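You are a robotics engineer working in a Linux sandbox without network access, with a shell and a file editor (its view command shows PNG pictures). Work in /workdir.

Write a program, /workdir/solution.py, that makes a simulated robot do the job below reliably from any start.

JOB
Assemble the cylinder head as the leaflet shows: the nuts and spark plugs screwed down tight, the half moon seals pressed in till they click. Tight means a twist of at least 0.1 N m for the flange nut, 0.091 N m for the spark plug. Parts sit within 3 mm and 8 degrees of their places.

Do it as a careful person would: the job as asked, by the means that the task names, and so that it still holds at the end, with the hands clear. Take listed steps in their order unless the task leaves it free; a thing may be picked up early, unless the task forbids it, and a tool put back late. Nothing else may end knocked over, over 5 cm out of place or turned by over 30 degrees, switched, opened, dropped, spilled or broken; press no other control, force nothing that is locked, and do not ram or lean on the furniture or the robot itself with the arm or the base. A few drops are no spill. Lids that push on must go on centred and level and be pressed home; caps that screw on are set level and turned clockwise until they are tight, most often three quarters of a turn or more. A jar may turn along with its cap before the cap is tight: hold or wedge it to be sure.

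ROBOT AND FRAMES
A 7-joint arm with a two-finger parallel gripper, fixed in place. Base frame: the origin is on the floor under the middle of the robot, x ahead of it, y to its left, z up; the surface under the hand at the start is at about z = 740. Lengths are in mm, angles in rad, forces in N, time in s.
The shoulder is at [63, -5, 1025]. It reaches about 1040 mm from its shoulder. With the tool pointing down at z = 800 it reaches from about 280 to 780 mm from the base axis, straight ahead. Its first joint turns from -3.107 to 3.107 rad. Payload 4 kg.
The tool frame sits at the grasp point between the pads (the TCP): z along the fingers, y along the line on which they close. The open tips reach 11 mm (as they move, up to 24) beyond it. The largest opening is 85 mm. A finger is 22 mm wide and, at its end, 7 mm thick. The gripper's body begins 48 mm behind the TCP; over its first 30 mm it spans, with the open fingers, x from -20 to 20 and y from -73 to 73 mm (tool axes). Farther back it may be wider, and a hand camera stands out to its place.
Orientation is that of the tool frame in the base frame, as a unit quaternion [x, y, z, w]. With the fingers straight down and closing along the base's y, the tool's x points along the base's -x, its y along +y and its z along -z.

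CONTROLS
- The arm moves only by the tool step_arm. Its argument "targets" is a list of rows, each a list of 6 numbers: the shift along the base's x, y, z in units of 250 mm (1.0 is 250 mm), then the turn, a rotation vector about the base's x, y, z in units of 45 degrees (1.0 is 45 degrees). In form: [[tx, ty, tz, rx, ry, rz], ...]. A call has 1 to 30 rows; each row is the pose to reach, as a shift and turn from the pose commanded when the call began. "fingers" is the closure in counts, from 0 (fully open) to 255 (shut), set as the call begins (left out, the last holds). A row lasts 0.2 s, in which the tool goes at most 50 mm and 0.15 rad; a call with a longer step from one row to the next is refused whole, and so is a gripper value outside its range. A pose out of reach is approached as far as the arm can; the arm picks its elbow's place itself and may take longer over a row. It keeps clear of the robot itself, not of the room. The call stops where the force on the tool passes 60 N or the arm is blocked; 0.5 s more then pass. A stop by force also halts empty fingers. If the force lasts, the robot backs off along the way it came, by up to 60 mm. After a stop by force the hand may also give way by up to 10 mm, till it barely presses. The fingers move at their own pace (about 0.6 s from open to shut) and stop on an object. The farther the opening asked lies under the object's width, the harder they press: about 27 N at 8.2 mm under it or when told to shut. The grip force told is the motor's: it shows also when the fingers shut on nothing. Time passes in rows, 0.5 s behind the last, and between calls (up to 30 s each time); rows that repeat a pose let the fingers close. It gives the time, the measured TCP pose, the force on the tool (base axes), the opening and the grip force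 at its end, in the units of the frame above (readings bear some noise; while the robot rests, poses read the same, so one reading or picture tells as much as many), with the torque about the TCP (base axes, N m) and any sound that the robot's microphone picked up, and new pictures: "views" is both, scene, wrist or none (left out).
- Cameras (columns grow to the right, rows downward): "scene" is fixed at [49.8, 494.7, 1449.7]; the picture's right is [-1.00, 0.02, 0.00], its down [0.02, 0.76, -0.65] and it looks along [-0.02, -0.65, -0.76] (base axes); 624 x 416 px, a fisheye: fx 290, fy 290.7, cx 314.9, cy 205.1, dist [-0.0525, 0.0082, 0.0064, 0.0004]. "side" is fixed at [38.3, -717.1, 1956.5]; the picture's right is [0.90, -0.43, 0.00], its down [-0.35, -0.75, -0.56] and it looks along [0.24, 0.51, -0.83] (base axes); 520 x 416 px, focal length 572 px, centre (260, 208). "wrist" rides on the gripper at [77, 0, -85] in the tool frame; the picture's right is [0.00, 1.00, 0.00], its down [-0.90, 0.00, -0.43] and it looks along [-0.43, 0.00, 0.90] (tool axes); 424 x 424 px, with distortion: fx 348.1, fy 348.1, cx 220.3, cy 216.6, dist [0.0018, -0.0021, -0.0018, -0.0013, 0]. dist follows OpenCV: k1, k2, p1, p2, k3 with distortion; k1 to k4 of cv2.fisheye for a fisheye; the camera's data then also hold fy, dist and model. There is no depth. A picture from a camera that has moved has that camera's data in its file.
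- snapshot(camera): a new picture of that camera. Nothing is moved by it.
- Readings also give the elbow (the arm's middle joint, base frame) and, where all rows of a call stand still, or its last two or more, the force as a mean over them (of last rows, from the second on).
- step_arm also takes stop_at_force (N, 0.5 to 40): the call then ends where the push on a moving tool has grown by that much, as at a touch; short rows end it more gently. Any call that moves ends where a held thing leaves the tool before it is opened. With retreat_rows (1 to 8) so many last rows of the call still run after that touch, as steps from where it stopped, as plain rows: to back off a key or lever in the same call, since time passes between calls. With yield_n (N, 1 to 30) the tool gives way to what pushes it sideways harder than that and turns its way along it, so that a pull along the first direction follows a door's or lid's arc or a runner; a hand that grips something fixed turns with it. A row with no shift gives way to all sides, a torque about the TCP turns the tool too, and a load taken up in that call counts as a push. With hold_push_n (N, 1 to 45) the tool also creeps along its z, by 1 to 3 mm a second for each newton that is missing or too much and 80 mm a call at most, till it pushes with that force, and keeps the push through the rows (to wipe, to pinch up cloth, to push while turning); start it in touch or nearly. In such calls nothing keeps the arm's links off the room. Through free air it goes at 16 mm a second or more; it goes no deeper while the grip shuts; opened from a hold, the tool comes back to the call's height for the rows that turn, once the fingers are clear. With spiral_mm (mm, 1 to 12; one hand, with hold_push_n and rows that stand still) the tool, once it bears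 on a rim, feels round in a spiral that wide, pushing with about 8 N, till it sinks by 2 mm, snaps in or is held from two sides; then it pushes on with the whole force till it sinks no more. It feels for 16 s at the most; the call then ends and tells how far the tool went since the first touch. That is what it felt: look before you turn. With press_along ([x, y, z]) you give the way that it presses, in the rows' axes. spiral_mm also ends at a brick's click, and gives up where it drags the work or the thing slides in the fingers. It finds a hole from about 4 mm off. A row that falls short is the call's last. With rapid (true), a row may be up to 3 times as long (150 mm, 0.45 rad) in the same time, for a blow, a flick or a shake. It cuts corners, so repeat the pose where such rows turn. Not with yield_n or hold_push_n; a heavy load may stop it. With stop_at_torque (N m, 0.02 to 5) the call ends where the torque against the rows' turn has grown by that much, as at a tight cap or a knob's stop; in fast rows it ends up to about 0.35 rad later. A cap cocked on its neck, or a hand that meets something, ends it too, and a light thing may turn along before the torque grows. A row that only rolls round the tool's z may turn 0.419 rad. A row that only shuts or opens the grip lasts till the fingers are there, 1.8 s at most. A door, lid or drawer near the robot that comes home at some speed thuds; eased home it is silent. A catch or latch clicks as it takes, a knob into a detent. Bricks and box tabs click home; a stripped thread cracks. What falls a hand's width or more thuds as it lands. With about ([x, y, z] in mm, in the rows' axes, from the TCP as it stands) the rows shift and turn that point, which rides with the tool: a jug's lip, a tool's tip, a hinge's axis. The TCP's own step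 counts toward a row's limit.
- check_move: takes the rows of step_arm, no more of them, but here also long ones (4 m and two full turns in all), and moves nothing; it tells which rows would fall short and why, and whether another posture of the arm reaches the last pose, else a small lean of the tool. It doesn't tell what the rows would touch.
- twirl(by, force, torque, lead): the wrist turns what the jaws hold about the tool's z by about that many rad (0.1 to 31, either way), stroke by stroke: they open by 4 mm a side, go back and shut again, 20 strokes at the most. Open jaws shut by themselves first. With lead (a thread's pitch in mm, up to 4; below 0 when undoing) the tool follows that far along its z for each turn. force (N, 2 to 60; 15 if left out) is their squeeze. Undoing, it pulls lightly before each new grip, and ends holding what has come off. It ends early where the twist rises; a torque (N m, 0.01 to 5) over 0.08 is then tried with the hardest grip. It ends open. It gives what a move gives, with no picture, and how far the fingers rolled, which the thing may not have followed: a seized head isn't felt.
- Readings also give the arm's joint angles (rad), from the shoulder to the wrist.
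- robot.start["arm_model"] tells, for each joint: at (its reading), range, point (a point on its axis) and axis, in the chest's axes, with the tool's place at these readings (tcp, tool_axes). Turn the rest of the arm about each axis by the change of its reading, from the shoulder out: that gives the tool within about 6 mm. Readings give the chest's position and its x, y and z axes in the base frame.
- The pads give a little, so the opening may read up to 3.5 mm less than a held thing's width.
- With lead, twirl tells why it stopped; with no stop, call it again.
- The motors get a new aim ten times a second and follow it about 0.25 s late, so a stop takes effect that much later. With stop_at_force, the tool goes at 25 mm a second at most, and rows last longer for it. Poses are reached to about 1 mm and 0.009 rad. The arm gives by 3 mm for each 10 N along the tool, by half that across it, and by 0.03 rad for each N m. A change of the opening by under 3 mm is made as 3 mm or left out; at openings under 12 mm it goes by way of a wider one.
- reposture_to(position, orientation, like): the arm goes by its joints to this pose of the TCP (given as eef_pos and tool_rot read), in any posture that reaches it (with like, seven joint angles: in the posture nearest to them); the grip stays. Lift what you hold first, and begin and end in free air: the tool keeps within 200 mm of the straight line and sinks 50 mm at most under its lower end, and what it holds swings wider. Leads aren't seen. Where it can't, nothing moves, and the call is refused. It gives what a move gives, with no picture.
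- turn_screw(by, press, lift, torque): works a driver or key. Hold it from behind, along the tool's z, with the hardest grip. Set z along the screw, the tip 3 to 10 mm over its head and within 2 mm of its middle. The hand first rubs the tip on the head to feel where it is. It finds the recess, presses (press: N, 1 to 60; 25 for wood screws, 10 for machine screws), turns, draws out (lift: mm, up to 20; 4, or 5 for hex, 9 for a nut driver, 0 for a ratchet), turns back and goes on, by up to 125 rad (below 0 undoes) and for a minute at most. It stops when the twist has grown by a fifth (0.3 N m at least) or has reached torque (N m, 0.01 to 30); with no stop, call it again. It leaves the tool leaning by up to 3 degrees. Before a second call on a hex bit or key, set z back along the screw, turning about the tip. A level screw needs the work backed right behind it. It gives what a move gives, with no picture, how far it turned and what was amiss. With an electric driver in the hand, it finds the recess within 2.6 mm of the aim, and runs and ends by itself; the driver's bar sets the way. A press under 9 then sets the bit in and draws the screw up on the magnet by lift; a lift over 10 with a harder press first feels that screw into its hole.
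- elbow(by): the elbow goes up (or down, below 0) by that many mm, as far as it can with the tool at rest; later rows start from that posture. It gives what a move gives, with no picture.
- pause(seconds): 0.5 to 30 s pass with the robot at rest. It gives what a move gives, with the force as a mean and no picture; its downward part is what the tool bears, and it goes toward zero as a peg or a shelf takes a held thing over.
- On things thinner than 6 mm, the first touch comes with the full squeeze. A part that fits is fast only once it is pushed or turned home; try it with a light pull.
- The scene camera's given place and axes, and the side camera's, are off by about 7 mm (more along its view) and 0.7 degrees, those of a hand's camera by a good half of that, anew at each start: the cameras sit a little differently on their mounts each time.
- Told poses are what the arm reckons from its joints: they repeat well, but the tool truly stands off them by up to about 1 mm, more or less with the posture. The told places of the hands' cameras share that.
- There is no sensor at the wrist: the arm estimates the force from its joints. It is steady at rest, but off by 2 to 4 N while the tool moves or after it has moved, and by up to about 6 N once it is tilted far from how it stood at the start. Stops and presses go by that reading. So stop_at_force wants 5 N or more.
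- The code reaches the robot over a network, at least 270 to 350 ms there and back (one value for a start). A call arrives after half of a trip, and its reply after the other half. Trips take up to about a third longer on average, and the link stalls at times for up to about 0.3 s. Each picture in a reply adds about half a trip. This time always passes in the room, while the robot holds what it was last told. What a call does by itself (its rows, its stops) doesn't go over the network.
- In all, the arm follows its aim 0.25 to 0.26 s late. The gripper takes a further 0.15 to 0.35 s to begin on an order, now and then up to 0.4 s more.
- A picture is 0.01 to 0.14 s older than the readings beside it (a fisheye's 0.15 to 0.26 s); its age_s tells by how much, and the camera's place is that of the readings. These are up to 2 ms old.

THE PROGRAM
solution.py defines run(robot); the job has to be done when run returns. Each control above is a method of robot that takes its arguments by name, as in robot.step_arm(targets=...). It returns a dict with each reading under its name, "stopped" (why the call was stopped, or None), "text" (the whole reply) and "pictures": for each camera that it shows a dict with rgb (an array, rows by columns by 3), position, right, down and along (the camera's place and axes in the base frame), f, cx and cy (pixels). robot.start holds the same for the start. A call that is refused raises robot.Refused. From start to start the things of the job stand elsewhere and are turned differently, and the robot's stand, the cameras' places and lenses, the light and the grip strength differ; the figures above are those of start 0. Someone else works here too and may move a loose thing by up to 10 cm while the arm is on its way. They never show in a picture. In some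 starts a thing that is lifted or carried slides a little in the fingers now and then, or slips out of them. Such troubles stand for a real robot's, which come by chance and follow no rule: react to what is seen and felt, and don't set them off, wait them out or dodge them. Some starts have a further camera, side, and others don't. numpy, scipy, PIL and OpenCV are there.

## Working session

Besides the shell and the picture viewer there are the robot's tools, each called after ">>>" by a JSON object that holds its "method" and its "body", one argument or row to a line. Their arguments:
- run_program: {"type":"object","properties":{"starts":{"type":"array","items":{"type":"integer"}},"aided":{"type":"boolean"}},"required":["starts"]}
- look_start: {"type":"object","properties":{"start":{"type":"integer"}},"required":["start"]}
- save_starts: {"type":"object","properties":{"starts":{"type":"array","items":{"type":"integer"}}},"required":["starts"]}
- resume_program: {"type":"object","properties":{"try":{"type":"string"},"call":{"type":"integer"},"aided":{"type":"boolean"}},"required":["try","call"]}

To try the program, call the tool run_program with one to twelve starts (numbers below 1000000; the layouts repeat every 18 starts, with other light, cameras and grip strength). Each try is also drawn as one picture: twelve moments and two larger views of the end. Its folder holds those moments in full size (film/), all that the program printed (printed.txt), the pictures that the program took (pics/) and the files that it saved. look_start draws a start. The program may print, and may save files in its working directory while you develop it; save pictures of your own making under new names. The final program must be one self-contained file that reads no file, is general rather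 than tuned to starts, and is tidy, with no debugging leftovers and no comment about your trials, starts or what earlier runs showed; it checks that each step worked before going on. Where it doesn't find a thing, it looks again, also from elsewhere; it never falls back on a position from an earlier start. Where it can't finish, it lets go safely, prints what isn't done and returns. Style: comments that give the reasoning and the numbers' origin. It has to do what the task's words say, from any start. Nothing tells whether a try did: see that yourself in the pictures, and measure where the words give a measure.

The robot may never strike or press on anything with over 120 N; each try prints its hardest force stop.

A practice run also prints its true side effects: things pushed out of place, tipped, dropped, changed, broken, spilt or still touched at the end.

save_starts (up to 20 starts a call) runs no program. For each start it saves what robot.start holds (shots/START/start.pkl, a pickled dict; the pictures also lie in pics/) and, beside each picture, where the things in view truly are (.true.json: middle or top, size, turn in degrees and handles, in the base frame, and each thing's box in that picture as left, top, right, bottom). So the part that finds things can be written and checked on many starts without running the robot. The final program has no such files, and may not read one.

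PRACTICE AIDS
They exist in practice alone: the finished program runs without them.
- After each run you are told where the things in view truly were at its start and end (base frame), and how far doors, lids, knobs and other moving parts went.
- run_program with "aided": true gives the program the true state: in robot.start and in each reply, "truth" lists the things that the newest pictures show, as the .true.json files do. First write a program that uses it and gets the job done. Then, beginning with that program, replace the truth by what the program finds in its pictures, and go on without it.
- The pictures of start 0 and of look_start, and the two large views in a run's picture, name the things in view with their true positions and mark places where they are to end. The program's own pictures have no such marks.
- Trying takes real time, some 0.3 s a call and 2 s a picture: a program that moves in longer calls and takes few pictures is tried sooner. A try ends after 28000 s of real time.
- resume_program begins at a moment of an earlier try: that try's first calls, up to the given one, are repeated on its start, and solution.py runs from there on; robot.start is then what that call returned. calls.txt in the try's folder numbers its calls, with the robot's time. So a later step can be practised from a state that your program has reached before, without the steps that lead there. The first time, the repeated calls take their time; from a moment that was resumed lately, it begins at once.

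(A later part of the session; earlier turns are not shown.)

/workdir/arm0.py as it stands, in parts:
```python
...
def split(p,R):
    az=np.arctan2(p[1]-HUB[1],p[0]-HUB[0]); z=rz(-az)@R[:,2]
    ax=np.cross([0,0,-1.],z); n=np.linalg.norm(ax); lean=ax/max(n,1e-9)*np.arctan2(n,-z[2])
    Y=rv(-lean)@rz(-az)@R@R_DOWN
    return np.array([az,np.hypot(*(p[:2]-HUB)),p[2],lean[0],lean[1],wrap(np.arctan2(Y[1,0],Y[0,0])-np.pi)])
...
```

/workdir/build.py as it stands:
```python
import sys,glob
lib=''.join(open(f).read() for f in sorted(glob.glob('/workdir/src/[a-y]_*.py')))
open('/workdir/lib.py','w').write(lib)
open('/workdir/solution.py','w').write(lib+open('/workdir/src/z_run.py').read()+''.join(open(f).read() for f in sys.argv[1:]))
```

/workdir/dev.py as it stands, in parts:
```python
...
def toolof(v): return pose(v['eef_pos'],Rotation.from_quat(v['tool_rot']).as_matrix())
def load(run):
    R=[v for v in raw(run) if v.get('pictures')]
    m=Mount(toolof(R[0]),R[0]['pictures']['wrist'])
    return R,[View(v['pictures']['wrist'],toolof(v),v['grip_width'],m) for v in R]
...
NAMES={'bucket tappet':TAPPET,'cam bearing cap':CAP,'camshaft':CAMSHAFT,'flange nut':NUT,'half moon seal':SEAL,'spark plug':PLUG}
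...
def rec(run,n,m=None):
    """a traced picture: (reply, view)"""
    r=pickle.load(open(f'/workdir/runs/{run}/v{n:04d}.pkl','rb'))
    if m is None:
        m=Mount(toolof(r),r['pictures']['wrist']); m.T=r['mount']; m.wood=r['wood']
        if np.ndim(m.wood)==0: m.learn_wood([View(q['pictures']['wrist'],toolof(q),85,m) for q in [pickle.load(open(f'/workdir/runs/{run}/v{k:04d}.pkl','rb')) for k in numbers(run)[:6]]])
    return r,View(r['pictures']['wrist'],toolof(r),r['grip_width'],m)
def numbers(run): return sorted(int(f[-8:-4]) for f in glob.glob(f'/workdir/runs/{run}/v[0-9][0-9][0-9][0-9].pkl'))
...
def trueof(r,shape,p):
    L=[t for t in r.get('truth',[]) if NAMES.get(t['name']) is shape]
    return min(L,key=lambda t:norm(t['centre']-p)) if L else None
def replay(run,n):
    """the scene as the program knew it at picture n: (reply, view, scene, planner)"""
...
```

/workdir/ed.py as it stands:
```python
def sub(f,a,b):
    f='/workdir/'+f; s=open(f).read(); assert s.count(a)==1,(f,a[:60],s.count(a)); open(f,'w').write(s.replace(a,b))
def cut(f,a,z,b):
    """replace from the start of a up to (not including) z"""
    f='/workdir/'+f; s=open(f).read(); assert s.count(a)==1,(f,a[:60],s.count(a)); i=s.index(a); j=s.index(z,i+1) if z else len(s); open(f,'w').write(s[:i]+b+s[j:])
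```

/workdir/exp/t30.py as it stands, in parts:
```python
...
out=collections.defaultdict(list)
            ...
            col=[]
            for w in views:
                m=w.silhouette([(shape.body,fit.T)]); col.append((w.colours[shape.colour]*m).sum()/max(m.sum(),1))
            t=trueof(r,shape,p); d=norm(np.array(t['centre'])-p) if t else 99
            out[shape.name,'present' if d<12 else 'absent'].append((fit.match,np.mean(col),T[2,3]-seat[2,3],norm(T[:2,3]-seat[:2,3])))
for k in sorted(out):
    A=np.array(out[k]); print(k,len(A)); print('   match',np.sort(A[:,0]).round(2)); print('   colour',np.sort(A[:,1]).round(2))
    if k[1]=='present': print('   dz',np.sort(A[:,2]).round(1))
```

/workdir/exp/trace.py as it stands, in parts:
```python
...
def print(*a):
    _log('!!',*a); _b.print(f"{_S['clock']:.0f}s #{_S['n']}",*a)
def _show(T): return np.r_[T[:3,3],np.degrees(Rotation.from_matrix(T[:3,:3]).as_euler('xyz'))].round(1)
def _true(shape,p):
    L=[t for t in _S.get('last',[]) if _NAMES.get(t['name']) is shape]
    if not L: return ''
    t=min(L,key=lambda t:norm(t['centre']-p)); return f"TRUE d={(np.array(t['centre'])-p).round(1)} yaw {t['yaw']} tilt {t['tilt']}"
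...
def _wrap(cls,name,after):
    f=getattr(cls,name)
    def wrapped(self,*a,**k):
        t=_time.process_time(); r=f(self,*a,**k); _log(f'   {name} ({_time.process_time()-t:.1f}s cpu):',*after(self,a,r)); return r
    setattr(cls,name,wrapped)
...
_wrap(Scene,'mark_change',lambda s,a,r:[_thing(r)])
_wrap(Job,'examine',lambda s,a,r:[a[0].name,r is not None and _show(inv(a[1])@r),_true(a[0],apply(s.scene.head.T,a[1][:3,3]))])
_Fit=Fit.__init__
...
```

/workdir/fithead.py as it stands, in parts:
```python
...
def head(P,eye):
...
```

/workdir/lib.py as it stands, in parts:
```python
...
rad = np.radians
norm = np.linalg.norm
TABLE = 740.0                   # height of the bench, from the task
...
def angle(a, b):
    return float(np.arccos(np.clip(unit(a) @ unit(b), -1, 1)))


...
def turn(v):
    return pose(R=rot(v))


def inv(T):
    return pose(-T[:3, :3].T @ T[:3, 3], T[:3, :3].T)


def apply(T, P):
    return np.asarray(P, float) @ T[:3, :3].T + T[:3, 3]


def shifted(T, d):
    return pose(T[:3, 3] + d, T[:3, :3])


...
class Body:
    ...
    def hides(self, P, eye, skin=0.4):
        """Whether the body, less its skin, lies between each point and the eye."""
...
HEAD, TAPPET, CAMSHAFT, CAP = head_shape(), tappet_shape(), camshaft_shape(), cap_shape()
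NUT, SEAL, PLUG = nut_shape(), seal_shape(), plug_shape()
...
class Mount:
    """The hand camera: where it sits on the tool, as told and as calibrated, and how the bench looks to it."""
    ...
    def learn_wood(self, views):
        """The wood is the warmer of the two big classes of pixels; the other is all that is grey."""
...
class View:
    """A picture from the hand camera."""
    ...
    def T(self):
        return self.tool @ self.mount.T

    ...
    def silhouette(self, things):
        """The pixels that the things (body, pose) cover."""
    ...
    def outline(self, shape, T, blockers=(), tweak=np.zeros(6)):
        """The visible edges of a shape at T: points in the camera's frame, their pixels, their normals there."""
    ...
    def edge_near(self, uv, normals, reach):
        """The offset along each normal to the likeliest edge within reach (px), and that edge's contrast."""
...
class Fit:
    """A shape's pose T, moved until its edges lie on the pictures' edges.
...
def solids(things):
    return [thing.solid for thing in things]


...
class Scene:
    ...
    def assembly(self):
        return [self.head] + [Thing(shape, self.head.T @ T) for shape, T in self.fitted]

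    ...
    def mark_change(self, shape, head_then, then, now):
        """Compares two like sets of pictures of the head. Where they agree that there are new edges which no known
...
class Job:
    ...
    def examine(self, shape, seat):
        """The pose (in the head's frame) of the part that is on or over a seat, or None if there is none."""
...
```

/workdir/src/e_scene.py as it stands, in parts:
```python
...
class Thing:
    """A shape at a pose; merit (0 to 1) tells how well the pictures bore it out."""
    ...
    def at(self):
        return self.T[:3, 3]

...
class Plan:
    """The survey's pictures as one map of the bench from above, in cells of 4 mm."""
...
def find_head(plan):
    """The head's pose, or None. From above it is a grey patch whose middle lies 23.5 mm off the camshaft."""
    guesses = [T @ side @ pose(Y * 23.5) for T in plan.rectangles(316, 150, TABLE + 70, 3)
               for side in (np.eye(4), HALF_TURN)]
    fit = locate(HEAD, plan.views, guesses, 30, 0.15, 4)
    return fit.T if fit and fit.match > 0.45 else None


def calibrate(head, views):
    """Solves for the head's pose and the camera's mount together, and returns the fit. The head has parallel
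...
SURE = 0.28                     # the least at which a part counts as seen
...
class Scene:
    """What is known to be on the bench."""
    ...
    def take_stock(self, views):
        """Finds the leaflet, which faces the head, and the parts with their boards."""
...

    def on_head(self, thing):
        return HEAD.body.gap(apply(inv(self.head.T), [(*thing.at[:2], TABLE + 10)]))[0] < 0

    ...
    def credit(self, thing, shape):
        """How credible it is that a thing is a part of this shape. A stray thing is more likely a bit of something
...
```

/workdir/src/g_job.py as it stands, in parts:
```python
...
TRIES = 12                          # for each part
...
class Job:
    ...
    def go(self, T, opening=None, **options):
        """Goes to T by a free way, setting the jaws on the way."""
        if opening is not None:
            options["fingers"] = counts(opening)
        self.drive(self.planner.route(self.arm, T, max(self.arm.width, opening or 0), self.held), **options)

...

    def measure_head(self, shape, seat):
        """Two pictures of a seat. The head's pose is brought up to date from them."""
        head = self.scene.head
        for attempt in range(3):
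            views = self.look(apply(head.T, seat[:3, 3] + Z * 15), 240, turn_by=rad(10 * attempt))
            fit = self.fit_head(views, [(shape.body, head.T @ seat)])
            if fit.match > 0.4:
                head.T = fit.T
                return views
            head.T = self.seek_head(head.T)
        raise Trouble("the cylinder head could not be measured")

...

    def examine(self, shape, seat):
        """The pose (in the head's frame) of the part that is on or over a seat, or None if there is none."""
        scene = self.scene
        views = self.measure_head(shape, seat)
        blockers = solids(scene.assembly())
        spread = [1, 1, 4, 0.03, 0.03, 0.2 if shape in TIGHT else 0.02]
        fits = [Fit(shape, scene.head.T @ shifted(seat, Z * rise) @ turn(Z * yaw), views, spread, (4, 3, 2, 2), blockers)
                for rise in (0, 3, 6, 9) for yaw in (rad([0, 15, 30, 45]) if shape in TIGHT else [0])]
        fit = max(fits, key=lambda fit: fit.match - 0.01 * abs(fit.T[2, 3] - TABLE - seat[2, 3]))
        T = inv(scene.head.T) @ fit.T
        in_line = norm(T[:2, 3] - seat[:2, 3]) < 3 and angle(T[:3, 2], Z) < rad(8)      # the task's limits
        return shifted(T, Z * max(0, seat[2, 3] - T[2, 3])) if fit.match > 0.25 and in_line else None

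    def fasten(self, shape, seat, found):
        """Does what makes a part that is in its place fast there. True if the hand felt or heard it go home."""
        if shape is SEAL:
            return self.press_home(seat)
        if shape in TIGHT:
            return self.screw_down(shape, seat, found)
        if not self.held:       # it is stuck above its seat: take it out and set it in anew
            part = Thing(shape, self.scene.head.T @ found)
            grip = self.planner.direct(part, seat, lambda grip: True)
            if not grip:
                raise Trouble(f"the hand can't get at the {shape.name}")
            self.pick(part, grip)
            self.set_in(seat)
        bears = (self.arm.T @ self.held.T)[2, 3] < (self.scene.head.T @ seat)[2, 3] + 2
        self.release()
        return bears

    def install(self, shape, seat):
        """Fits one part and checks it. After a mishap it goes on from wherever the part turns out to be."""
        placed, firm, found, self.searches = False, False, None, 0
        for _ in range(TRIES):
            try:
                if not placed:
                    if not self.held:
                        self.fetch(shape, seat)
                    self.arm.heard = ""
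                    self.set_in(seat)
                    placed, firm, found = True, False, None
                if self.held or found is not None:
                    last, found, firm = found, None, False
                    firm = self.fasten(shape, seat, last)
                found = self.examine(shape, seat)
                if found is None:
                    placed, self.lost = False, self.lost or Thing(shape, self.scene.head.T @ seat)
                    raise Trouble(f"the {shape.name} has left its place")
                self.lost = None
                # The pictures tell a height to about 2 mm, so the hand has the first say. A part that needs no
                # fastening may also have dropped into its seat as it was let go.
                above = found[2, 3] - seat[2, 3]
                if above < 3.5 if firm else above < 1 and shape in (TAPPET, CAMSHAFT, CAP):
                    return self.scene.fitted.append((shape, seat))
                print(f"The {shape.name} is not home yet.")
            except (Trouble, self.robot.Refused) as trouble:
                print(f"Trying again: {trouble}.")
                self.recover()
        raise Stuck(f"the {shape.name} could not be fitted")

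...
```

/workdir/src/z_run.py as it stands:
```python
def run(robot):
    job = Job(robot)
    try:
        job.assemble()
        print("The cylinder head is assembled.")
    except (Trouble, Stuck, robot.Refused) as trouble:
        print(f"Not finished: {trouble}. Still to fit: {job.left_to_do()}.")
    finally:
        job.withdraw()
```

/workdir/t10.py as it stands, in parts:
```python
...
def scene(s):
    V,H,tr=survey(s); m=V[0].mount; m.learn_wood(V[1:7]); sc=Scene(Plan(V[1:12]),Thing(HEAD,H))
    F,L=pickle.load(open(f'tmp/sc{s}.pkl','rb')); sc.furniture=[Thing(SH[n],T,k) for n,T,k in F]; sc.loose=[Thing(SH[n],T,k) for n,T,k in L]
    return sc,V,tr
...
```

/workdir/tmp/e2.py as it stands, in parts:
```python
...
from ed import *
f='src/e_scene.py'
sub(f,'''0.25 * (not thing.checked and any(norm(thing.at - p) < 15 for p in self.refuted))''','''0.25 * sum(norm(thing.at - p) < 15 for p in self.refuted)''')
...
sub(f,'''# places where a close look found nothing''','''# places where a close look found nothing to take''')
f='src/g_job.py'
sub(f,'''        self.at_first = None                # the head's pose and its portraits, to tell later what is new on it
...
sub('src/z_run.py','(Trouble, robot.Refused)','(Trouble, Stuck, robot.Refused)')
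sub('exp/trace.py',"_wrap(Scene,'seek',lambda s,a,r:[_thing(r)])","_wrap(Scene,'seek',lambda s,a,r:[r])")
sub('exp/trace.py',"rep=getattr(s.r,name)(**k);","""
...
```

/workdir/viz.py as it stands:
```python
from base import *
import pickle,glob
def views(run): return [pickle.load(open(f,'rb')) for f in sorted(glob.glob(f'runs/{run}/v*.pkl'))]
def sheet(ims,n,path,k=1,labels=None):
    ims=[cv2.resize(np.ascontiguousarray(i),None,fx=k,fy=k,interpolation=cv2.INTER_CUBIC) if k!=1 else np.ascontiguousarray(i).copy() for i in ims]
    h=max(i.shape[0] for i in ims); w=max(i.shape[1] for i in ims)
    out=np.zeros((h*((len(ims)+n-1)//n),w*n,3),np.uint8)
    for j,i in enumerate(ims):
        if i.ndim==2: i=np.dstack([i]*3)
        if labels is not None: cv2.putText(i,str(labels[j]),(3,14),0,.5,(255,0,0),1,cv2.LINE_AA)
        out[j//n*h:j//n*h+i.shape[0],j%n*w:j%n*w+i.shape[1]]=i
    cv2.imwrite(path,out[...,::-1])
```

```bash
cd /workdir && python - <<'EOF'
s=open('exp/t30.py').read()
s=s.replace("""            t=trueof""","""            hid=[]
            for w in views:
                for th in sc.assembly():
                    pp,uv,nn=w.outline(th.shape,th.T,solids([q for q in sc.assembly() if q is not th]))
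                    if not len(uv): continue
                    m=cv2.erode(w.silhouette([(shape.body,sc.head.T@seat)]),np.ones((5,5),np.uint8))
                    P=apply(w.T,pp); TT=sc.head.T@seat
                    keep=(m[uv[:,1].astype(int),uv[:,0].astype(int)]>0)&shape.body.hides(apply(inv(TT),P),apply(inv(TT),w.T[:3,3]))
                    if keep.any():
                        d,c=w.edge_near(uv[keep],nn[keep],2); hid+=list(c*np.exp(-(d/1.2)**2))
            t=trueof""")
s=s.replace("norm(T[:2,3]-seat[:2,3])))","norm(T[:2,3]-seat[:2,3]),np.mean(hid) if hid else -1,len(hid)))")
s=s[:s.index("for k in sorted(out)")]+"""pickle.dump(dict(out),open('tmp/ex.pkl','wb'))
for k in sorted(out):
    A=np.array(out[k]); A=A[np.argsort(A[:,0])]; print(k,len(A)); 
    A=A[-14:] if k[1]=='absent' else A[:14]
    print('   match',A[:,0].round(2)); print('   dz',A[:,2].round(1)); print('   dxy',A[:,3].round(1)); print('   hid',A[:,4].round(2),A[:,5].mean())
"""
open('exp/t30.py','w').write(s)
EOF
timeout 570 ./py exp/t30.py 014_start2 014_start6 013_start3 011_start0 011_start5 011_start9 011_start13 011_start14 013_start1 013_start16 014_start1 014_start16
```

```text
('bearing cap', 'absent') 1
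   match [0.35]
   dz [2.4]
   dxy [1.4]
   hid [0.56] 127.0
('bearing cap', 'present') 24
   match [0.58 0.61 0.66 0.67 0.68 0.69 0.69 0.7  0.7  0.7  0.7  0.71 0.71 0.72]
   dz [1.  0.8 0.9 1.2 0.9 2.9 1.1 1.5 1.7 0.4 0.1 0.5 0.4 0.1]
   dxy [0.1 1.1 0.9 0.1 0.3 0.2 0.2 0.9 0.6 0.4 1.2 0.3 0.9 0.4]
   hid [0.16 0.1  0.18 0.11 0.15 0.14 0.1  0.24 0.18 0.24 0.25 0.18 0.22 0.13] 112.35714285714286
('camshaft', 'present') 12
   match [0.46 0.56 0.57 0.57 0.6  0.63 0.63 0.64 0.65 0.67 0.72 0.74]
   dz [-0.3  0.3 -0.   0.2  0.2 -0.2  0.1  0.1  0.   0.3  0.3  0. ]
   dxy [0.1 0.3 0.7 1.  0.3 0.5 0.1 0.5 0.2 0.4 0.7 0.7]
   hid [0.21 0.2  0.23 0.22 0.24 0.23 0.23 0.24 0.25 0.25 0.27 0.23] 451.25
('flange nut', 'absent') 34
   match [0.35 0.36 0.36 0.36 0.36 0.37 0.37 0.38 0.38 0.39 0.39 0.39 0.41 0.44]
   dz [ 1.3 -1.6 -1.6 -2.9  0.9 -0.5 -2.4 -2.  -3.2 -2.9 -3.4 -4.  -2.6 -1.5]
   dxy [1.6 0.7 0.6 0.7 0.4 0.3 1.  1.1 0.3 0.8 1.2 0.1 0.3 0.3]
   hid [0.44 0.45 0.72 0.64 0.53 0.65 0.5  0.52 0.74 0.47 0.43 0.72 0.73 0.64] 59.642857142857146
('flange nut', 'present') 36
   match [0.59 0.6  0.62 0.63 0.63 0.64 0.65 0.65 0.66 0.66 0.66 0.66 0.67 0.67]
   dz [ 2.5  3.1  2.7  1.   4.5  2.1  0.4  0.2  2.5  0.4 -0.1  0.4  0.2  0.8]
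   dxy [0.1 0.5 0.4 0.5 0.3 1.  0.4 0.5 0.4 0.5 0.2 0.5 0.3 0.1]
   hid [0.43 0.29 0.29 0.46 0.34 0.43 0.41 0.39 0.28 0.49 0.52 0.4  0.48 0.53] 58.642857142857146
('half moon seal', 'absent') 7
   match [0.26 0.27 0.29 0.31 0.33 0.44 0.46]
   dz [-0.3 -0.6 -3.  -2.   6.2  2.8  0.3]
   dxy [0.5 0.3 1.3 1.5 1.7 0.3 0.1]
   hid [0.7  0.79 0.62 0.87 0.63 0.3  0.52] 26.428571428571427
('half moon seal', 'present') 12
   match [0.67 0.72 0.72 0.76 0.77 0.79 0.8  0.84 0.84 0.86 0.88 0.88]
   dz [-0.5  2.   0.4  0.6 -0.2 -0.9 -0.5  0.6  0.5 -0.  -0.5 -0.3]
   dxy [0.3 0.5 0.2 0.2 0.4 0.6 0.5 0.5 0.3 0.4 0.1 0.1]
   hid [0.18 0.17 0.11 0.14 0.12 0.21 0.08 0.13 0.23 0.24 0.21 0.11] 27.5
('spark plug', 'absent') 6
   match [0.12 0.13 0.14 0.15 0.16 0.16]
   dz [ 1.9  1.4 -1.2 -0.2 -1.9  0.5]
   dxy [0.1 0.9 0.3 0.7 1.9 0.8]
   hid [0.64 0.77 0.61 0.79 0.67 0.72] 25.666666666666668
('spark plug', 'present') 12
   match [0.57 0.58 0.61 0.63 0.67 0.68 0.68 0.69 0.69 0.71 0.73 0.76]
   dz [ 0.   0.7  1.2 -0.3 -0.1 -0.5  0.  -0.8 -1.2  0.2 -0.1 -0.6]
   dxy [0.1 0.8 0.2 0.2 0.2 0.2 0.  0.1 0.4 0.2 0.3 0.3]
   hid [0.26 0.2  0.22 0.22 0.36 0.32 0.26 0.28 0.27 0.31 0.3  0.35] 25.416666666666668
('tappet', 'absent') 45
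   match [0.41 0.42 0.42 0.44 0.44 0.45 0.45 0.46 0.46 0.46 0.46 0.47 0.48 0.51]
   dz [-6.3 -5.5 -3.1 -4.7 -6.6 -6.3 -4.2 -2.3 -5.6 -9.  -6.2 -6.2 -7.8 -7.4]
   dxy [0.7 0.7 1.5 0.3 0.4 0.7 0.5 1.3 0.7 0.3 0.4 0.8 0.5 0.5]
   hid [0.75 0.63 0.68 0.41 0.81 0.84 0.4  0.37 0.81 0.81 0.82 0.92 0.86 0.88] 18.0
('tappet', 'present') 48
   match [0.5  0.52 0.52 0.53 0.54 0.54 0.54 0.55 0.55 0.56 0.56 0.57 0.57 0.58]
   dz [-0.8 -0.6 -0.2 -0.6 -0.5 -0.  -0.5  1.2 -0.1 -1.   0.9 -0.2 -1.3 -0.7]
   dxy [0.4 0.3 0.1 0.8 0.6 0.5 0.2 0.4 0.5 0.6 0.4 0.7 0.7 0.3]
   hid [0.09 0.05 0.04 0.07 0.08 0.13 0.04 0.14 0.09 0.15 0.09 0.11 0.12 0.06] 19.285714285714285
```

```bash
cd /workdir && grep -h "examine.*flange" runs/01[134]_*/log.txt | sed 's/  */ /g' | cut -c1-150 | awk '{print}' | sort -t'[' -k2 | awk 'NR%1==0' | python -c "
import sys,re
for l in sys.stdin:
    m=re.findall(r'\[([^\]]*)\]',l)
    if len(m)==2:
        a=[float(x) for x in m[0].split()]; b=[float(x) for x in m[1].split()]
        if a[2]>1.5 or abs(b[2])>1: print(l.strip())
"; grep -c "examine.*flange" runs/01[134]_*/log.txt; cat runs/015_start1/printed.txt | head -30
```

```text
examine (0.5s cpu): flange nut [ 0.1 -0. 2.6 -0.9 0.2 23.6] TRUE d=[0.1 0.9 2.6] yaw -161.0 tilt 0
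examine (0.4s cpu): flange nut [ 0.1 -0.3 0.1 -0.9 -0.5 -15.7] TRUE d=[-0.2 -0.4 -2. ] yaw -82.0 tilt 0
examine (0.5s cpu): flange nut [ 0.2 -0.1 0.5 -0.1 -0.1 49.3] TRUE d=[ 0.4 0.3 -2. ] yaw -78.0 tilt 0
examine (0.5s cpu): flange nut [ 0.2 -0.2 0.4 -1.5 0.3 45.2] TRUE d=[ 0.5 -1.3 1.3] yaw 51.0 tilt 0
examine (0.4s cpu): flange nut [ 0.2 -0.2 0.6 -0.6 -2.4 -12.1] TRUE d=[ 0.1 -0.3 1.2] yaw -7.0 tilt 0
examine (0.6s cpu): flange nut [ 0.2 -0.3 -0.1 -0.9 0.8 49. ] TRUE d=[ 0.4 0. -2.1] yaw -138.0 tilt 0
examine (0.4s cpu): flange nut [ 0.3 -0.1 0.6 -0.5 -0.9 -13. ] TRUE d=[-0.2 -0.3 -1.9] yaw 159.0 tilt 0
examine (0.5s cpu): flange nut [ 0.4 -0.1 0.4 -1.7 -0.1 47.9] TRUE d=[ 0.3 -1.1 1.3] yaw 173.0 tilt 0
examine (0.4s cpu): flange nut [ 0.9 -0.1 2.1 -0.5 1.4 49.7] TRUE d=[1. 0.4 0.1] yaw -26.0 tilt 0
examine (0.7s cpu): flange nut [-0. 0.4 3. -0.2 -1.5 24.5] TRUE d=[ 0.3 -0.3 0.2] yaw -111.0 tilt 0
examine (0.4s cpu): flange nut [-0.1 -0.7 0. -1.1 -0.2 58.8] TRUE d=[ -3.9 17.8 -38.3] yaw 154.0 tilt 93
examine (0.5s cpu): flange nut [-0.2 0.3 2.5 0.2 -0.9 44.2] TRUE d=[-0.4 0.2 0. ] yaw -87.0 tilt 0
examine (0.5s cpu): flange nut [-0.2 0.3 4.5 -0.6 1.1 16.2] TRUE d=[-0.5 -0.4 2.2] yaw -55.0 tilt 0
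examine (0.6s cpu): flange nut [-0.2 0.4 3.4 -0.4 1.1 9.6] TRUE d=[-0.5 -0.4 0.2] yaw 117.0 tilt 0
examine (0.5s cpu): flange nut [-1.3 -0.3 1.9 0. 1.9 47.3] TRUE d=[ -3.9 17.7 -38.3] yaw 154.0 tilt 93
examine (0.5s cpu): flange nut [-1.3 -0.7 0.7 -1.1 2.5 37.6] TRUE d=[ -3.9 17.9 -38.3] yaw 154.0 tilt 93
examine (0.7s cpu): flange nut [-1.3 -0.7 1.1 -2.3 2.4 43.9] TRUE d=[ -3.8 17.6 -37.8] yaw 154.0 tilt 93
examine (0.7s cpu): flange nut [-1.4 -0.6 1.6 -1.1 3.2 47.9] TRUE d=[ -4. 17.7 -38.3] yaw 154.0 tilt 93
examine (0.5s cpu): flange nut [-1.5 -0.6 1.4 -1.7 3.3 45.2] TRUE d=[ -3.8 17.8 -38.3] yaw 154.0 tilt 93
runs/011_start0/log.txt:4
runs/011_start13/log.txt:4
runs/011_start14/log.txt:2
runs/011_start3/log.txt:2
runs/011_start5/log.txt:4
runs/011_start9/log.txt:0
runs/013_start1/log.txt:3
runs/013_start16/log.txt:3
runs/013_start2/log.txt:4
runs/013_start3/log.txt:5
runs/013_start4/log.txt:0
runs/013_start6/log.txt:4
runs/014_start1/log.txt:8
runs/014_start16/log.txt:0
runs/014_start2/log.txt:4
runs/014_start4/log.txt:0
runs/014_start6/log.txt:5
runs/014_start7/log.txt:4
start [-74.6 -25.3 148.6] F [-1.1  0.2  0.2] w 12.7
[ 0.5   0.87 -0.  ]
0 0 [-75.4 -24.7 129.3] [-1.  -0.1  0.4] z0 129.4 S 12.7
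1 0 [-73.6 -26.7 128. ] [-0.2 -0.  -3.7] z0 126.9 S 12.7
2 0 [-73.3 -26.6 128.1] [-1.4 -0.9  0.3] z0 128.2 S 12.7
3 0 [-72.9 -25.5 128.2] [-2.1  0.7 -0.2] z0 128.1 S 12.7
4 0 [-72.6 -25.2 128.6] [-3.9  1.  -2. ] z0 128.0 S 12.7
-1 0 [-76.6 -25.7 130. ] [-0.8  1.3  1.1] z0 130.3 S 12.7
-2 0 [-77.  -24.5 130.2] [-2.5  0.2  1.5] z0 130.6 S 12.7
-3 0 [-77.5 -25.2 129.9] [-2.3  0.6  1.3] z0 130.3 S 12.7
1 -1 [-73.  -25.8 128.8] [-1.7  0.6  0.4] z0 128.9 S 12.7
1 -2 [-73.6 -26.6 129. ] [-2.   0.1  0.8] z0 129.2 S 12.7
1 -3 [-74.  -27.5 129.2] [-1.9  0.8  0.5] z0 129.3 S 12.7
1 -4 [-74.6 -28.7 129.3] [-2.3  0.2  0.9] z0 129.6 S 12.7
1 1 [-73.8 -24.5 130.8] [-1.8  0.1  1. ] z0 131.1 S 12.7
1 2 [-74.  -22.1 130.7] [-2.1 -0.2  0.5] z0 130.8 S 12.7
1 3 [-74.4 -22.3 131. ] [-1.9  0.1  0.4] z0 131.1 S 12.7
```

```bash
cd /workdir && grep -n "examine.*flange" runs/01[134]_*/log.txt | sed 's/  */ /g' | grep -E "d=\[[^]]* -?[12]\.[0-9]? ?\]" | cut -c1-170; grep -n -B14 -A16 "4.5 -0.6" runs/01[34]_*/log.txt | sed 's/  */ /g' | cut -c1-330 | grep -v "fit \|look"
```

```text
runs/011_start13/log.txt:393: examine (0.4s cpu): flange nut [ 0.2 -0.2 0.6 -0.6 -2.4 -12.1] TRUE d=[ 0.1 -0.3 1.2] yaw -7.0 tilt 0
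runs/011_start13/log.txt:430: examine (0.5s cpu): flange nut [ 0.4 -0.1 0.4 -1.7 -0.1 47.9] TRUE d=[ 0.3 -1.1 1.3] yaw 173.0 tilt 0
runs/011_start13/log.txt:467: examine (0.5s cpu): flange nut [ 0.2 -0.2 0.4 -1.5 0.3 45.2] TRUE d=[ 0.5 -1.3 1.3] yaw 51.0 tilt 0
runs/011_start5/log.txt:349: examine (0.5s cpu): flange nut [ 0.2 -0.1 0.5 -0.1 -0.1 49.3] TRUE d=[ 0.4 0.3 -2. ] yaw -78.0 tilt 0
runs/011_start5/log.txt:385: examine (0.4s cpu): flange nut [ 0.3 -0.1 0.6 -0.5 -0.9 -13. ] TRUE d=[-0.2 -0.3 -1.9] yaw 159.0 tilt 0
runs/011_start5/log.txt:422: examine (0.6s cpu): flange nut [ 0.2 -0.3 -0.1 -0.9 0.8 49. ] TRUE d=[ 0.4 0. -2.1] yaw -138.0 tilt 0
runs/011_start5/log.txt:458: examine (0.4s cpu): flange nut [ 0.1 -0.3 0.1 -0.9 -0.5 -15.7] TRUE d=[-0.2 -0.4 -2. ] yaw -82.0 tilt 0
runs/013_start3/log.txt:287: examine (0.5s cpu): flange nut [ 0.1 -0. 2.6 -0.9 0.2 23.6] TRUE d=[0.1 0.9 2.6] yaw -161.0 tilt 0
runs/014_start6/log.txt:401: examine (0.5s cpu): flange nut [-0.2 0.3 4.5 -0.6 1.1 16.2] TRUE d=[-0.5 -0.4 2.2] yaw -55.0 tilt 0
runs/014_start6/log.txt-387-#199 856s go<carry_to<set_in 21 [-75.8 24.3 148.5] F [-1.6 1.4 1.1] w 13.2 PIC
runs/014_start6/log.txt-388- in_hand (0.0s cpu): [ 0. -0.1 7.6 -0. -1.1 -0.1] m0.36 TRUE d=[-0. -1. 0.1] yaw -74.0 tilt 3
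runs/014_start6/log.txt-390-#200 858s set_in 2 [-75.1 24.7 144.1] F [-1.8 0.6 0.8] w 13.2 
runs/014_start6/log.txt-391-#201 859s set_in 4 {'stop_at_force': 6} [-75. 24.7 133.3] F [-0.9 -0.6 0.3] w 13.2 
runs/014_start6/log.txt-392-#202 930s screw_down<fasten twirl {'by': 31.0, 'lead': 1.25, 'torque': 0.15000000000000002} [-74.5 24.8 129. ] F [-2. 0.5 -0.7] w 21.3 mean force: [-1.18, 1.79, -0.85] fingers rolled: 15.359 strokes: 6
runs/014_start6/log.txt-393-#203 932s screw_down<fasten 5 {'stop_at_force': 6} [-74.9 24.1 120.3] F [-2. 0.9 1.6] w 21.3 
runs/014_start6/log.txt-394-#204 1003s screw_down<fasten twirl {'by': 17.86175631017887, 'lead': 1.25, 'torque': 0.15000000000000002} [-74.5 24.8 120.1] F [-2.2 1.8 0. ] w 21.3 mean force: [-0.21, 2.8, -0.01] fingers rolled: 15.708 strokes: 6
runs/014_start6/log.txt-395-#205 1004s screw_down<fasten 3 [-75. 24.7 164.8] F [-3. 0.8 -0.7] w 21.3 
runs/014_start6/log.txt-400- measure_head (0.2s cpu): [504.3 337.9 740.3 -0. -0. -44.6] TRUE d=[-1.8 -0.2 0.2] yaw -45.0 tilt 0
runs/014_start6/log.txt:401: examine (0.5s cpu): flange nut [-0.2 0.3 4.5 -0.6 1.1 16.2] TRUE d=[-0.5 -0.4 2.2] yaw -55.0 tilt 0
runs/014_start6/log.txt-402-!! The flange nut is not home yet.
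runs/014_start6/log.txt-403-#209 1021s go<reach_for<screw_down 3 {'fingers': 177} [-75.5 24.9 169.6] F [-0.5 1.2 2.5] w 25.7 PIC
runs/014_start6/log.txt-405-#210 1024s reach_for<screw_down<fasten 10 {'stop_at_force': 8} [-74.2 24.8 123.8] F [-1.8 0.7 2.4] w 25.7 
runs/014_start6/log.txt-406-#211 1076s screw_down<fasten twirl {'by': 31.0, 'lead': 1.25, 'torque': 0.125} [-75.5 25. 122.2] F [-3. 1.1 0. ] w 20.0 mean force: [-1.5, 2.85, -0.06] fingers rolled: 9.268 strokes: 6 stopped: the twist at the wrist rose to the torque asked for
runs/014_start6/log.txt-407-#212 1078s screw_down<fasten 3 [-75.3 24.9 167.3] F [-3.4 1. -0.2] w 20.0 
runs/014_start6/log.txt-411- measure_head (0.2s cpu): [504.3 337.9 740.3 -0. -0. -44.6] TRUE d=[-1.8 -0.2 0.2] yaw -45.0 tilt 0
runs/014_start6/log.txt-412- examine (0.6s cpu): flange nut [-0.2 0.4 3.4 -0.4 1.1 9.6] TRUE d=[-0.5 -0.4 0.2] yaw 117.0 tilt 0
runs/014_start6/log.txt-415- scan (0.0s cpu):
runs/014_start6/log.txt-416- review (0.4s cpu): was flange nut [468.2 51.3 742.1 118.3 2.4 -51.4] m0.47 TRUE d=[0.8 3.7 2.9] yaw -19.0 tilt 0 
runs/014_start6/log.txt-417- now flange nut [469.4 54.4 745.5 -0. 0. 12. ] m0.61 TRUE d=[-0.4 0.6 -0.5] yaw -19.0 tilt 0
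```

```bash
cd /workdir && cat > tmp/e3.py <<'EOF'
from ed import *
cut('src/g_job.py','    def examine(self','    def fasten(','')
sub('src/g_job.py',"found = self.examine(shape, seat)","found = self.scene.examine(self.measure_head(shape, seat, attempt), shape, seat)")
sub('src/g_job.py',"""    def measure_head(self, shape, seat):
        \"\"\"Two pictures of a seat. The head's pose is brought up to date from them.\"\"\"
        head = self.scene.head
        for attempt in range(3):
""","""    def measure_head(self, shape, seat, tried=0):
        \"\"\"Two pictures of a seat, from other sides each time it is tried. They bring the head's pose up to date.\"\"\"
        head = self.scene.head
        for attempt in range(tried, tried + 3):
""")
sub('src/g_job.py',"""        placed, firm, found, self.searches = False, False, None, 0
        for _ in range(TRIES):""","""        placed, firm, found, self.searches = False, 0, None, 0      # firm: how often in a row it felt home
        for attempt in range(TRIES):""")
sub('src/g_job.py',"placed, firm, found = True, False, None","placed, firm, found = True, 0, None")
sub('src/g_job.py',"""                    last, found, firm = found, None, False
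                    firm = self.fasten(shape, seat, last)
""","""                    last, found = found, None
                    firm = firm + 1 if self.fasten(shape, seat, last) else 0
""")
sub('src/g_job.py',"""                # The pictures tell a height to about 2 mm, so the hand has the first say. A part that needs no
                # fastening may also have dropped into its seat as it was let go.
                above = found[2, 3] - seat[2, 3]
                if above < 3.5 if firm else above < 1 and shape in (TAPPET, CAMSHAFT, CAP):
""","""                # The pictures tell a height to about 3 mm, so the hand has the first say. A part that needs no
                # fastening may also have dropped into its seat as it was let go.
                above = found[2, 3] - seat[2, 3]
                if above < 2 + 1.5 * firm if firm else above < 1 and shape in (TAPPET, CAMSHAFT, CAP):
""")
sub('src/e_scene.py',"    def on_head(self, thing):",'''    def examine(self, views, shape, seat):
        """The pose (in the head's frame) of the part that is on or over a seat, or None if there is none. An empty
        seat has much the same outline as its part, so the edges that the part should hide count against it."""
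        assembly, screwed = self.assembly(), shape in (NUT, PLUG)
        spread = [1, 1, 4, 0.03, 0.03, 0.2 if screwed else 0.02]
        fits = [Fit(shape, self.head.T @ shifted(seat, Z * rise) @ turn(Z * yaw), views, spread, (4, 3, 2, 2), solids(assembly))
                for rise in (0, 3, 6, 9) for yaw in (rad([0, 15, 30, 45]) if screwed else [0])]
        fit = max(fits, key=lambda fit: fit.match - 0.01 * abs(fit.T[2, 3] - TABLE - seat[2, 3]))
        T, showing = inv(self.head.T) @ fit.T, [0]
        for view, thing in itertools.product(views, assembly):
            p, uv, normals = view.outline(thing.shape, thing.T, solids(other for other in assembly if other is not thing))
            eye = inv(self.head.T @ seat) @ view.T
            covered = shape.body.hides(apply(eye, p), eye[:3, 3], 1.0)
            if covered.any():
                offsets, contrast = view.edge_near(uv[covered], normals[covered], 2)
                showing += list(contrast * np.exp(-(offsets / 1.2) ** 2))
        in_line = norm(T[:2, 3] - seat[:2, 3]) < 3 and angle(T[:3, 2], Z) < rad(8)      # the task's limits
        self.evidence = fit.match, np.mean(showing)
        if in_line and fit.match - 0.5 * np.mean(showing) > SURE and T[2, 3] > seat[2, 3] - 4:
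            return shifted(T, Z * max(0, seat[2, 3] - T[2, 3]))
        return None

    def on_head(self, thing):''')
sub('exp/trace.py',"""_wrap(Job,'examine',lambda s,a,r:[a[0].name,r is not None and _show(inv(a[1])@r),_true(a[0],apply(s.scene.head.T,a[1][:3,3]))])""",
"""_wrap(Scene,'examine',lambda s,a,r:[a[1].name,r is not None and _show(inv(a[2])@r),np.round(getattr(s,'evidence',0),2),_true(a[1],apply(s.head.T,a[2][:3,3]))])""")
s=open('exp/t30.py').read()
i=s.index("            spread="); j=s.index("            t=trueof")
s=s[:i]+"            res=sc.examine(views,shape,seat)\n"+s[j:]
i=s.index(".append((fit.match")
s=s[:i]+""".append((sc.evidence[0]-.5*sc.evidence[1],res is not None))
for k in sorted(out):
    A=np.array(out[k]); A=A[np.argsort(A[:,0])]; print(k,len(A),'accepted',A[:,1].sum(),(A[-8:,0] if k[1]=='absent' else A[:8,0]).round(2))
"""
open('exp/t30.py','w').write(s)
EOF
./py tmp/e3.py && python build.py && timeout 570 ./py exp/t30.py 014_start2 014_start6 013_start3 011_start0 011_start5 011_start9 011_start13 011_start14 013_start1 013_start16 014_start1 014_start16 013_start2 013_start6 014_start7
```

```text
('bearing cap', 'absent') 1 accepted 0.0 [0.07]
('bearing cap', 'present') 30 accepted 30.0 [0.5  0.57 0.57 0.58 0.58 0.59 0.59 0.6 ]
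('camshaft', 'present') 15 accepted 15.0 [0.35 0.45 0.45 0.46 0.47 0.48 0.51 0.52]
('flange nut', 'absent') 40 accepted 0.0 [0.13 0.14 0.14 0.15 0.15 0.15 0.17 0.19]
('flange nut', 'present') 48 accepted 48.0 [0.37 0.39 0.4  0.4  0.41 0.41 0.42 0.43]
('half moon seal', 'absent') 10 accepted 1.0 [-0.11 -0.1  -0.06 -0.02  0.01  0.04  0.2   0.3 ]
('half moon seal', 'present') 27 accepted 27.0 [0.6  0.61 0.66 0.66 0.69 0.72 0.72 0.73]
('spark plug', 'absent') 8 accepted 0.0 [-0.24 -0.23 -0.19 -0.18 -0.18 -0.17 -0.17 -0.15]
('spark plug', 'present') 14 accepted 14.0 [0.44 0.48 0.5  0.51 0.51 0.51 0.52 0.54]
('tappet', 'absent') 54 accepted 0.0 [0.13 0.14 0.18 0.23 0.23 0.26 0.27 0.4 ]
('tappet', 'present') 60 accepted 60.0 [0.46 0.46 0.48 0.48 0.48 0.49 0.49 0.49]
```

```bash
cd /workdir && sed -i '/self.evidence = fit.match/d' src/e_scene.py && python build.py && cat > exp/t31.py <<'EOF'
# replay of the survey
from dev import *
import sys
def survey_of(run):
    ns=numbers(run); R=[]
    for n in ns:
        r=pickle.load(open(f'runs/{run}/v{n:04d}.pkl','rb'))
        if r['things']: break
        R.append(r)
    m=Mount(toolof(R[0]),R[0]['pictures']['wrist'])
    V=[View(r['pictures']['wrist'],toolof(r),r['grip_width'],m) for r in R]
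    tr={}
    for r in R:
        for t in r.get('truth',[]): tr[t['name'],tuple(np.round(np.array(t['centre'])/5))]=t
    return V,list(tr.values())
if __name__=='__main__':
  for run in sys.argv[1:]:
    V,tr=survey_of(run); m=V[0].mount; t0=time.time()
    m.learn_wood(V[:6]); head=find_head(Plan(V[:6])); fit=calibrate(head,V[-4:])
    sc=Scene(Plan(V[:-4]),Thing(HEAD,fit.T)); sc.take_stock(V)
    print(run,len(V),f'match {fit.match:.2f} {time.time()-t0:.0f}s',[(t.shape.name,round(t.merit,2)) for t in sc.furniture])
    used=set()
    for t in tr:
        if t['name'] in NAMES:
            c=np.array(t['centre']); b=min(sc.loose,key=lambda q:norm(q.at-c))
            if norm(b.at-c)>12: print('   MISSED',t['name'],c.round())
            else:
                used.add(id(b))
                if b.shape is not NAMES[t['name']]: print('   WRONG',t['name'],'as',b.shape.name,round(b.merit,2))
    for q in sc.loose:
        if id(q) not in used: print('   FALSE',q.shape.name,q.at.round(),f'm{q.merit:.2f} credit {sc.credit(q,q.shape):.2f}')
    print('   least credit',sorted(round(sc.credit(q,q.shape),2) for q in sc.loose if id(q) in used)[:3])
EOF
(timeout 570 ./py exp/t31.py 014_start4 014_start1 014_start7 014_start16 011_start0 011_start3 > tmp/a.txt 2>&1 & timeout 570 ./py exp/t31.py 014_start2 014_start6 011_start5 011_start9 011_start13 011_start14 > tmp/b.txt 2>&1; wait); cat tmp/a.txt tmp/b.txt
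```

```text
014_start4 15 match 0.65 44s [('leaflet', np.float64(0.83)), ("camshaft's board", np.float64(0.62)), ("plugs' board", np.float64(0.79))]
   FALSE tappet [803. 135. 761.] m0.38 credit -0.16
   least credit [np.float64(0.5), np.float64(0.51), np.float64(0.53)]
014_start1 15 match 0.67 52s [('leaflet', np.float64(0.63)), ("camshaft's board", np.float64(0.63)), ("plugs' board", np.float64(0.82))]
   FALSE bearing cap [475. 471. 755.] m0.29 credit -0.34
   FALSE bearing cap [777. 559. 761.] m0.61 credit -0.45
   FALSE half moon seal [727. 475. 747.] m0.49 credit -0.15
   FALSE flange nut [722. 452. 756.] m0.47 credit -0.06
   least credit [np.float64(0.49), np.float64(0.54), np.float64(0.54)]
014_start7 15 match 0.77 32s [('leaflet', np.float64(0.89)), ("camshaft's board", np.float64(0.77)), ("plugs' board", np.float64(0.87))]
   FALSE half moon seal [627. 520. 762.] m0.57 credit -0.04
   FALSE flange nut [630. 499. 757.] m0.51 credit 0.00
   least credit [np.float64(0.59), np.float64(0.6), np.float64(0.64)]
014_start16 15 match 0.72 41s [('leaflet', np.float64(0.83)), ("camshaft's board", np.float64(0.67)), ("plugs' board", np.float64(0.85))]
   FALSE half moon seal [-38. 689. 754.] m0.43 credit -0.17
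   least credit [np.float64(0.53), np.float64(0.56), np.float64(0.58)]
011_start0 15 match 0.77 51s [('leaflet', np.float64(0.83)), ("camshaft's board", np.float64(0.8)), ("plugs' board", np.float64(0.89))]
   FALSE tappet [368. 661. 769.] m0.41 credit -0.06
   FALSE spark plug [626. 677. 747.] m0.47 credit -0.19
   FALSE tappet [ 449. -669.  754.] m0.35 credit -0.32
   FALSE bearing cap [629. 131. 748.] m0.47 credit 0.47
   least credit [np.float64(0.65), np.float64(0.66), np.float64(0.67)]
011_start3 15 match 0.67 42s [('leaflet', np.float64(0.8)), ("camshaft's board", np.float64(0.59)), ("plugs' board", np.float64(0.77))]
   FALSE half moon seal [358. 659. 759.] m0.28 credit -0.35
   FALSE spark plug [628. 691. 746.] m0.50 credit -0.33
   least credit [np.float64(0.43), np.float64(0.49), np.float64(0.53)]
014_start2 15 match 0.77 39s [('leaflet', np.float64(0.92)), ("camshaft's board", np.float64(0.77)), ("plugs' board", np.float64(0.9))]
   FALSE half moon seal [-30. 771. 742.] m0.37 credit -0.23
   least credit [np.float64(0.63), np.float64(0.65), np.float64(0.66)]
014_start6 15 match 0.65 43s [('leaflet', np.float64(0.83)), ("camshaft's board", np.float64(0.55)), ("plugs' board", np.float64(0.79))]
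   FALSE tappet [-67. 729. 761.] m0.34 credit -0.24
   least credit [np.float64(0.51), np.float64(0.52), np.float64(0.53)]
011_start5 15 match 0.76 45s [('leaflet', np.float64(0.9)), ("camshaft's board", np.float64(0.78)), ("plugs' board", np.float64(0.83))]
   FALSE half moon seal [576. 570. 763.] m0.58 credit -0.04
   FALSE flange nut [580. 550. 749.] m0.51 credit -0.02
   FALSE spark plug [573. 652. 756.] m0.28 credit -0.75
   least credit [np.float64(0.51), np.float64(0.56), np.float64(0.62)]
011_start9 15 match 0.60 52s [('leaflet', np.float64(0.79)), ("camshaft's board", np.float64(0.61)), ("plugs' board", np.float64(0.77))]
   FALSE half moon seal [364. 665. 743.] m0.36 credit -0.15
   FALSE half moon seal [627. 676. 749.] m0.46 credit -0.11
   FALSE flange nut [624. 650. 749.] m0.34 credit -0.10
   least credit [np.float64(0.33), np.float64(0.43), np.float64(0.45)]
011_start13 15 match 0.74 66s [('leaflet', np.float64(0.84)), ("camshaft's board", np.float64(0.67)), ("plugs' board", np.float64(0.84))]
   FALSE tappet [372. 604. 763.] m0.31 credit -0.23
   FALSE half moon seal [625. 625. 748.] m0.56 credit -0.20
   FALSE flange nut [623. 602. 749.] m0.53 credit -0.11
   least credit [np.float64(0.57), np.float64(0.6), np.float64(0.61)]
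011_start14 15 match 0.72 37s [('leaflet', np.float64(0.86)), ("camshaft's board", np.float64(0.66)), ("plugs' board", np.float64(0.84))]
   FALSE tappet [-127.  788.  764.] m0.30 credit -0.23
   least credit [np.float64(0.54), np.float64(0.55), np.float64(0.56)]
```

```bash
cd /workdir && cat > exp/t32.py <<'EOF'
from dev import *
import resource,tracemalloc
run='014_start1'
ns=numbers(run); tags={n:pickle.load(open(f'runs/{run}/v{n:04d}.pkl','rb'))['tag'] for n in ns}
P=[n for n in ns if 'portray' in tags[n]]; print(P)
r,v,sc,pl=replay(run,P[-1])
then=[rec(run,n,v.mount)[1] for n in P[:4]]; now=[rec(run,n,v.mount)[1] for n in P[-4:]]
tracemalloc.start(); t=time.time()
m=sc.mark_change(NUT,sc.head.T,then,now); print(m.at,m.merit,time.time()-t,tracemalloc.get_traced_memory()[1]/1e6,trueof(r,NUT,m.at))
EOF
./py exp/t32.py; python build.py exp/trace.py; python -c "import solution"
```

```text
[12, 13, 14, 15, 221, 222, 223, 224]
[510.52 -76.95 819.78] 0.46492373501812967 1.4163615703582764 58.389627 {'name': 'flange nut', 'centre': [514.0, -84.0, 823.0], 'size': [17.0, 17.0, 11.0], 'yaw': 154.0, 'tilt': 93, 'foot_top_z': [811.0, 834.0]}
```

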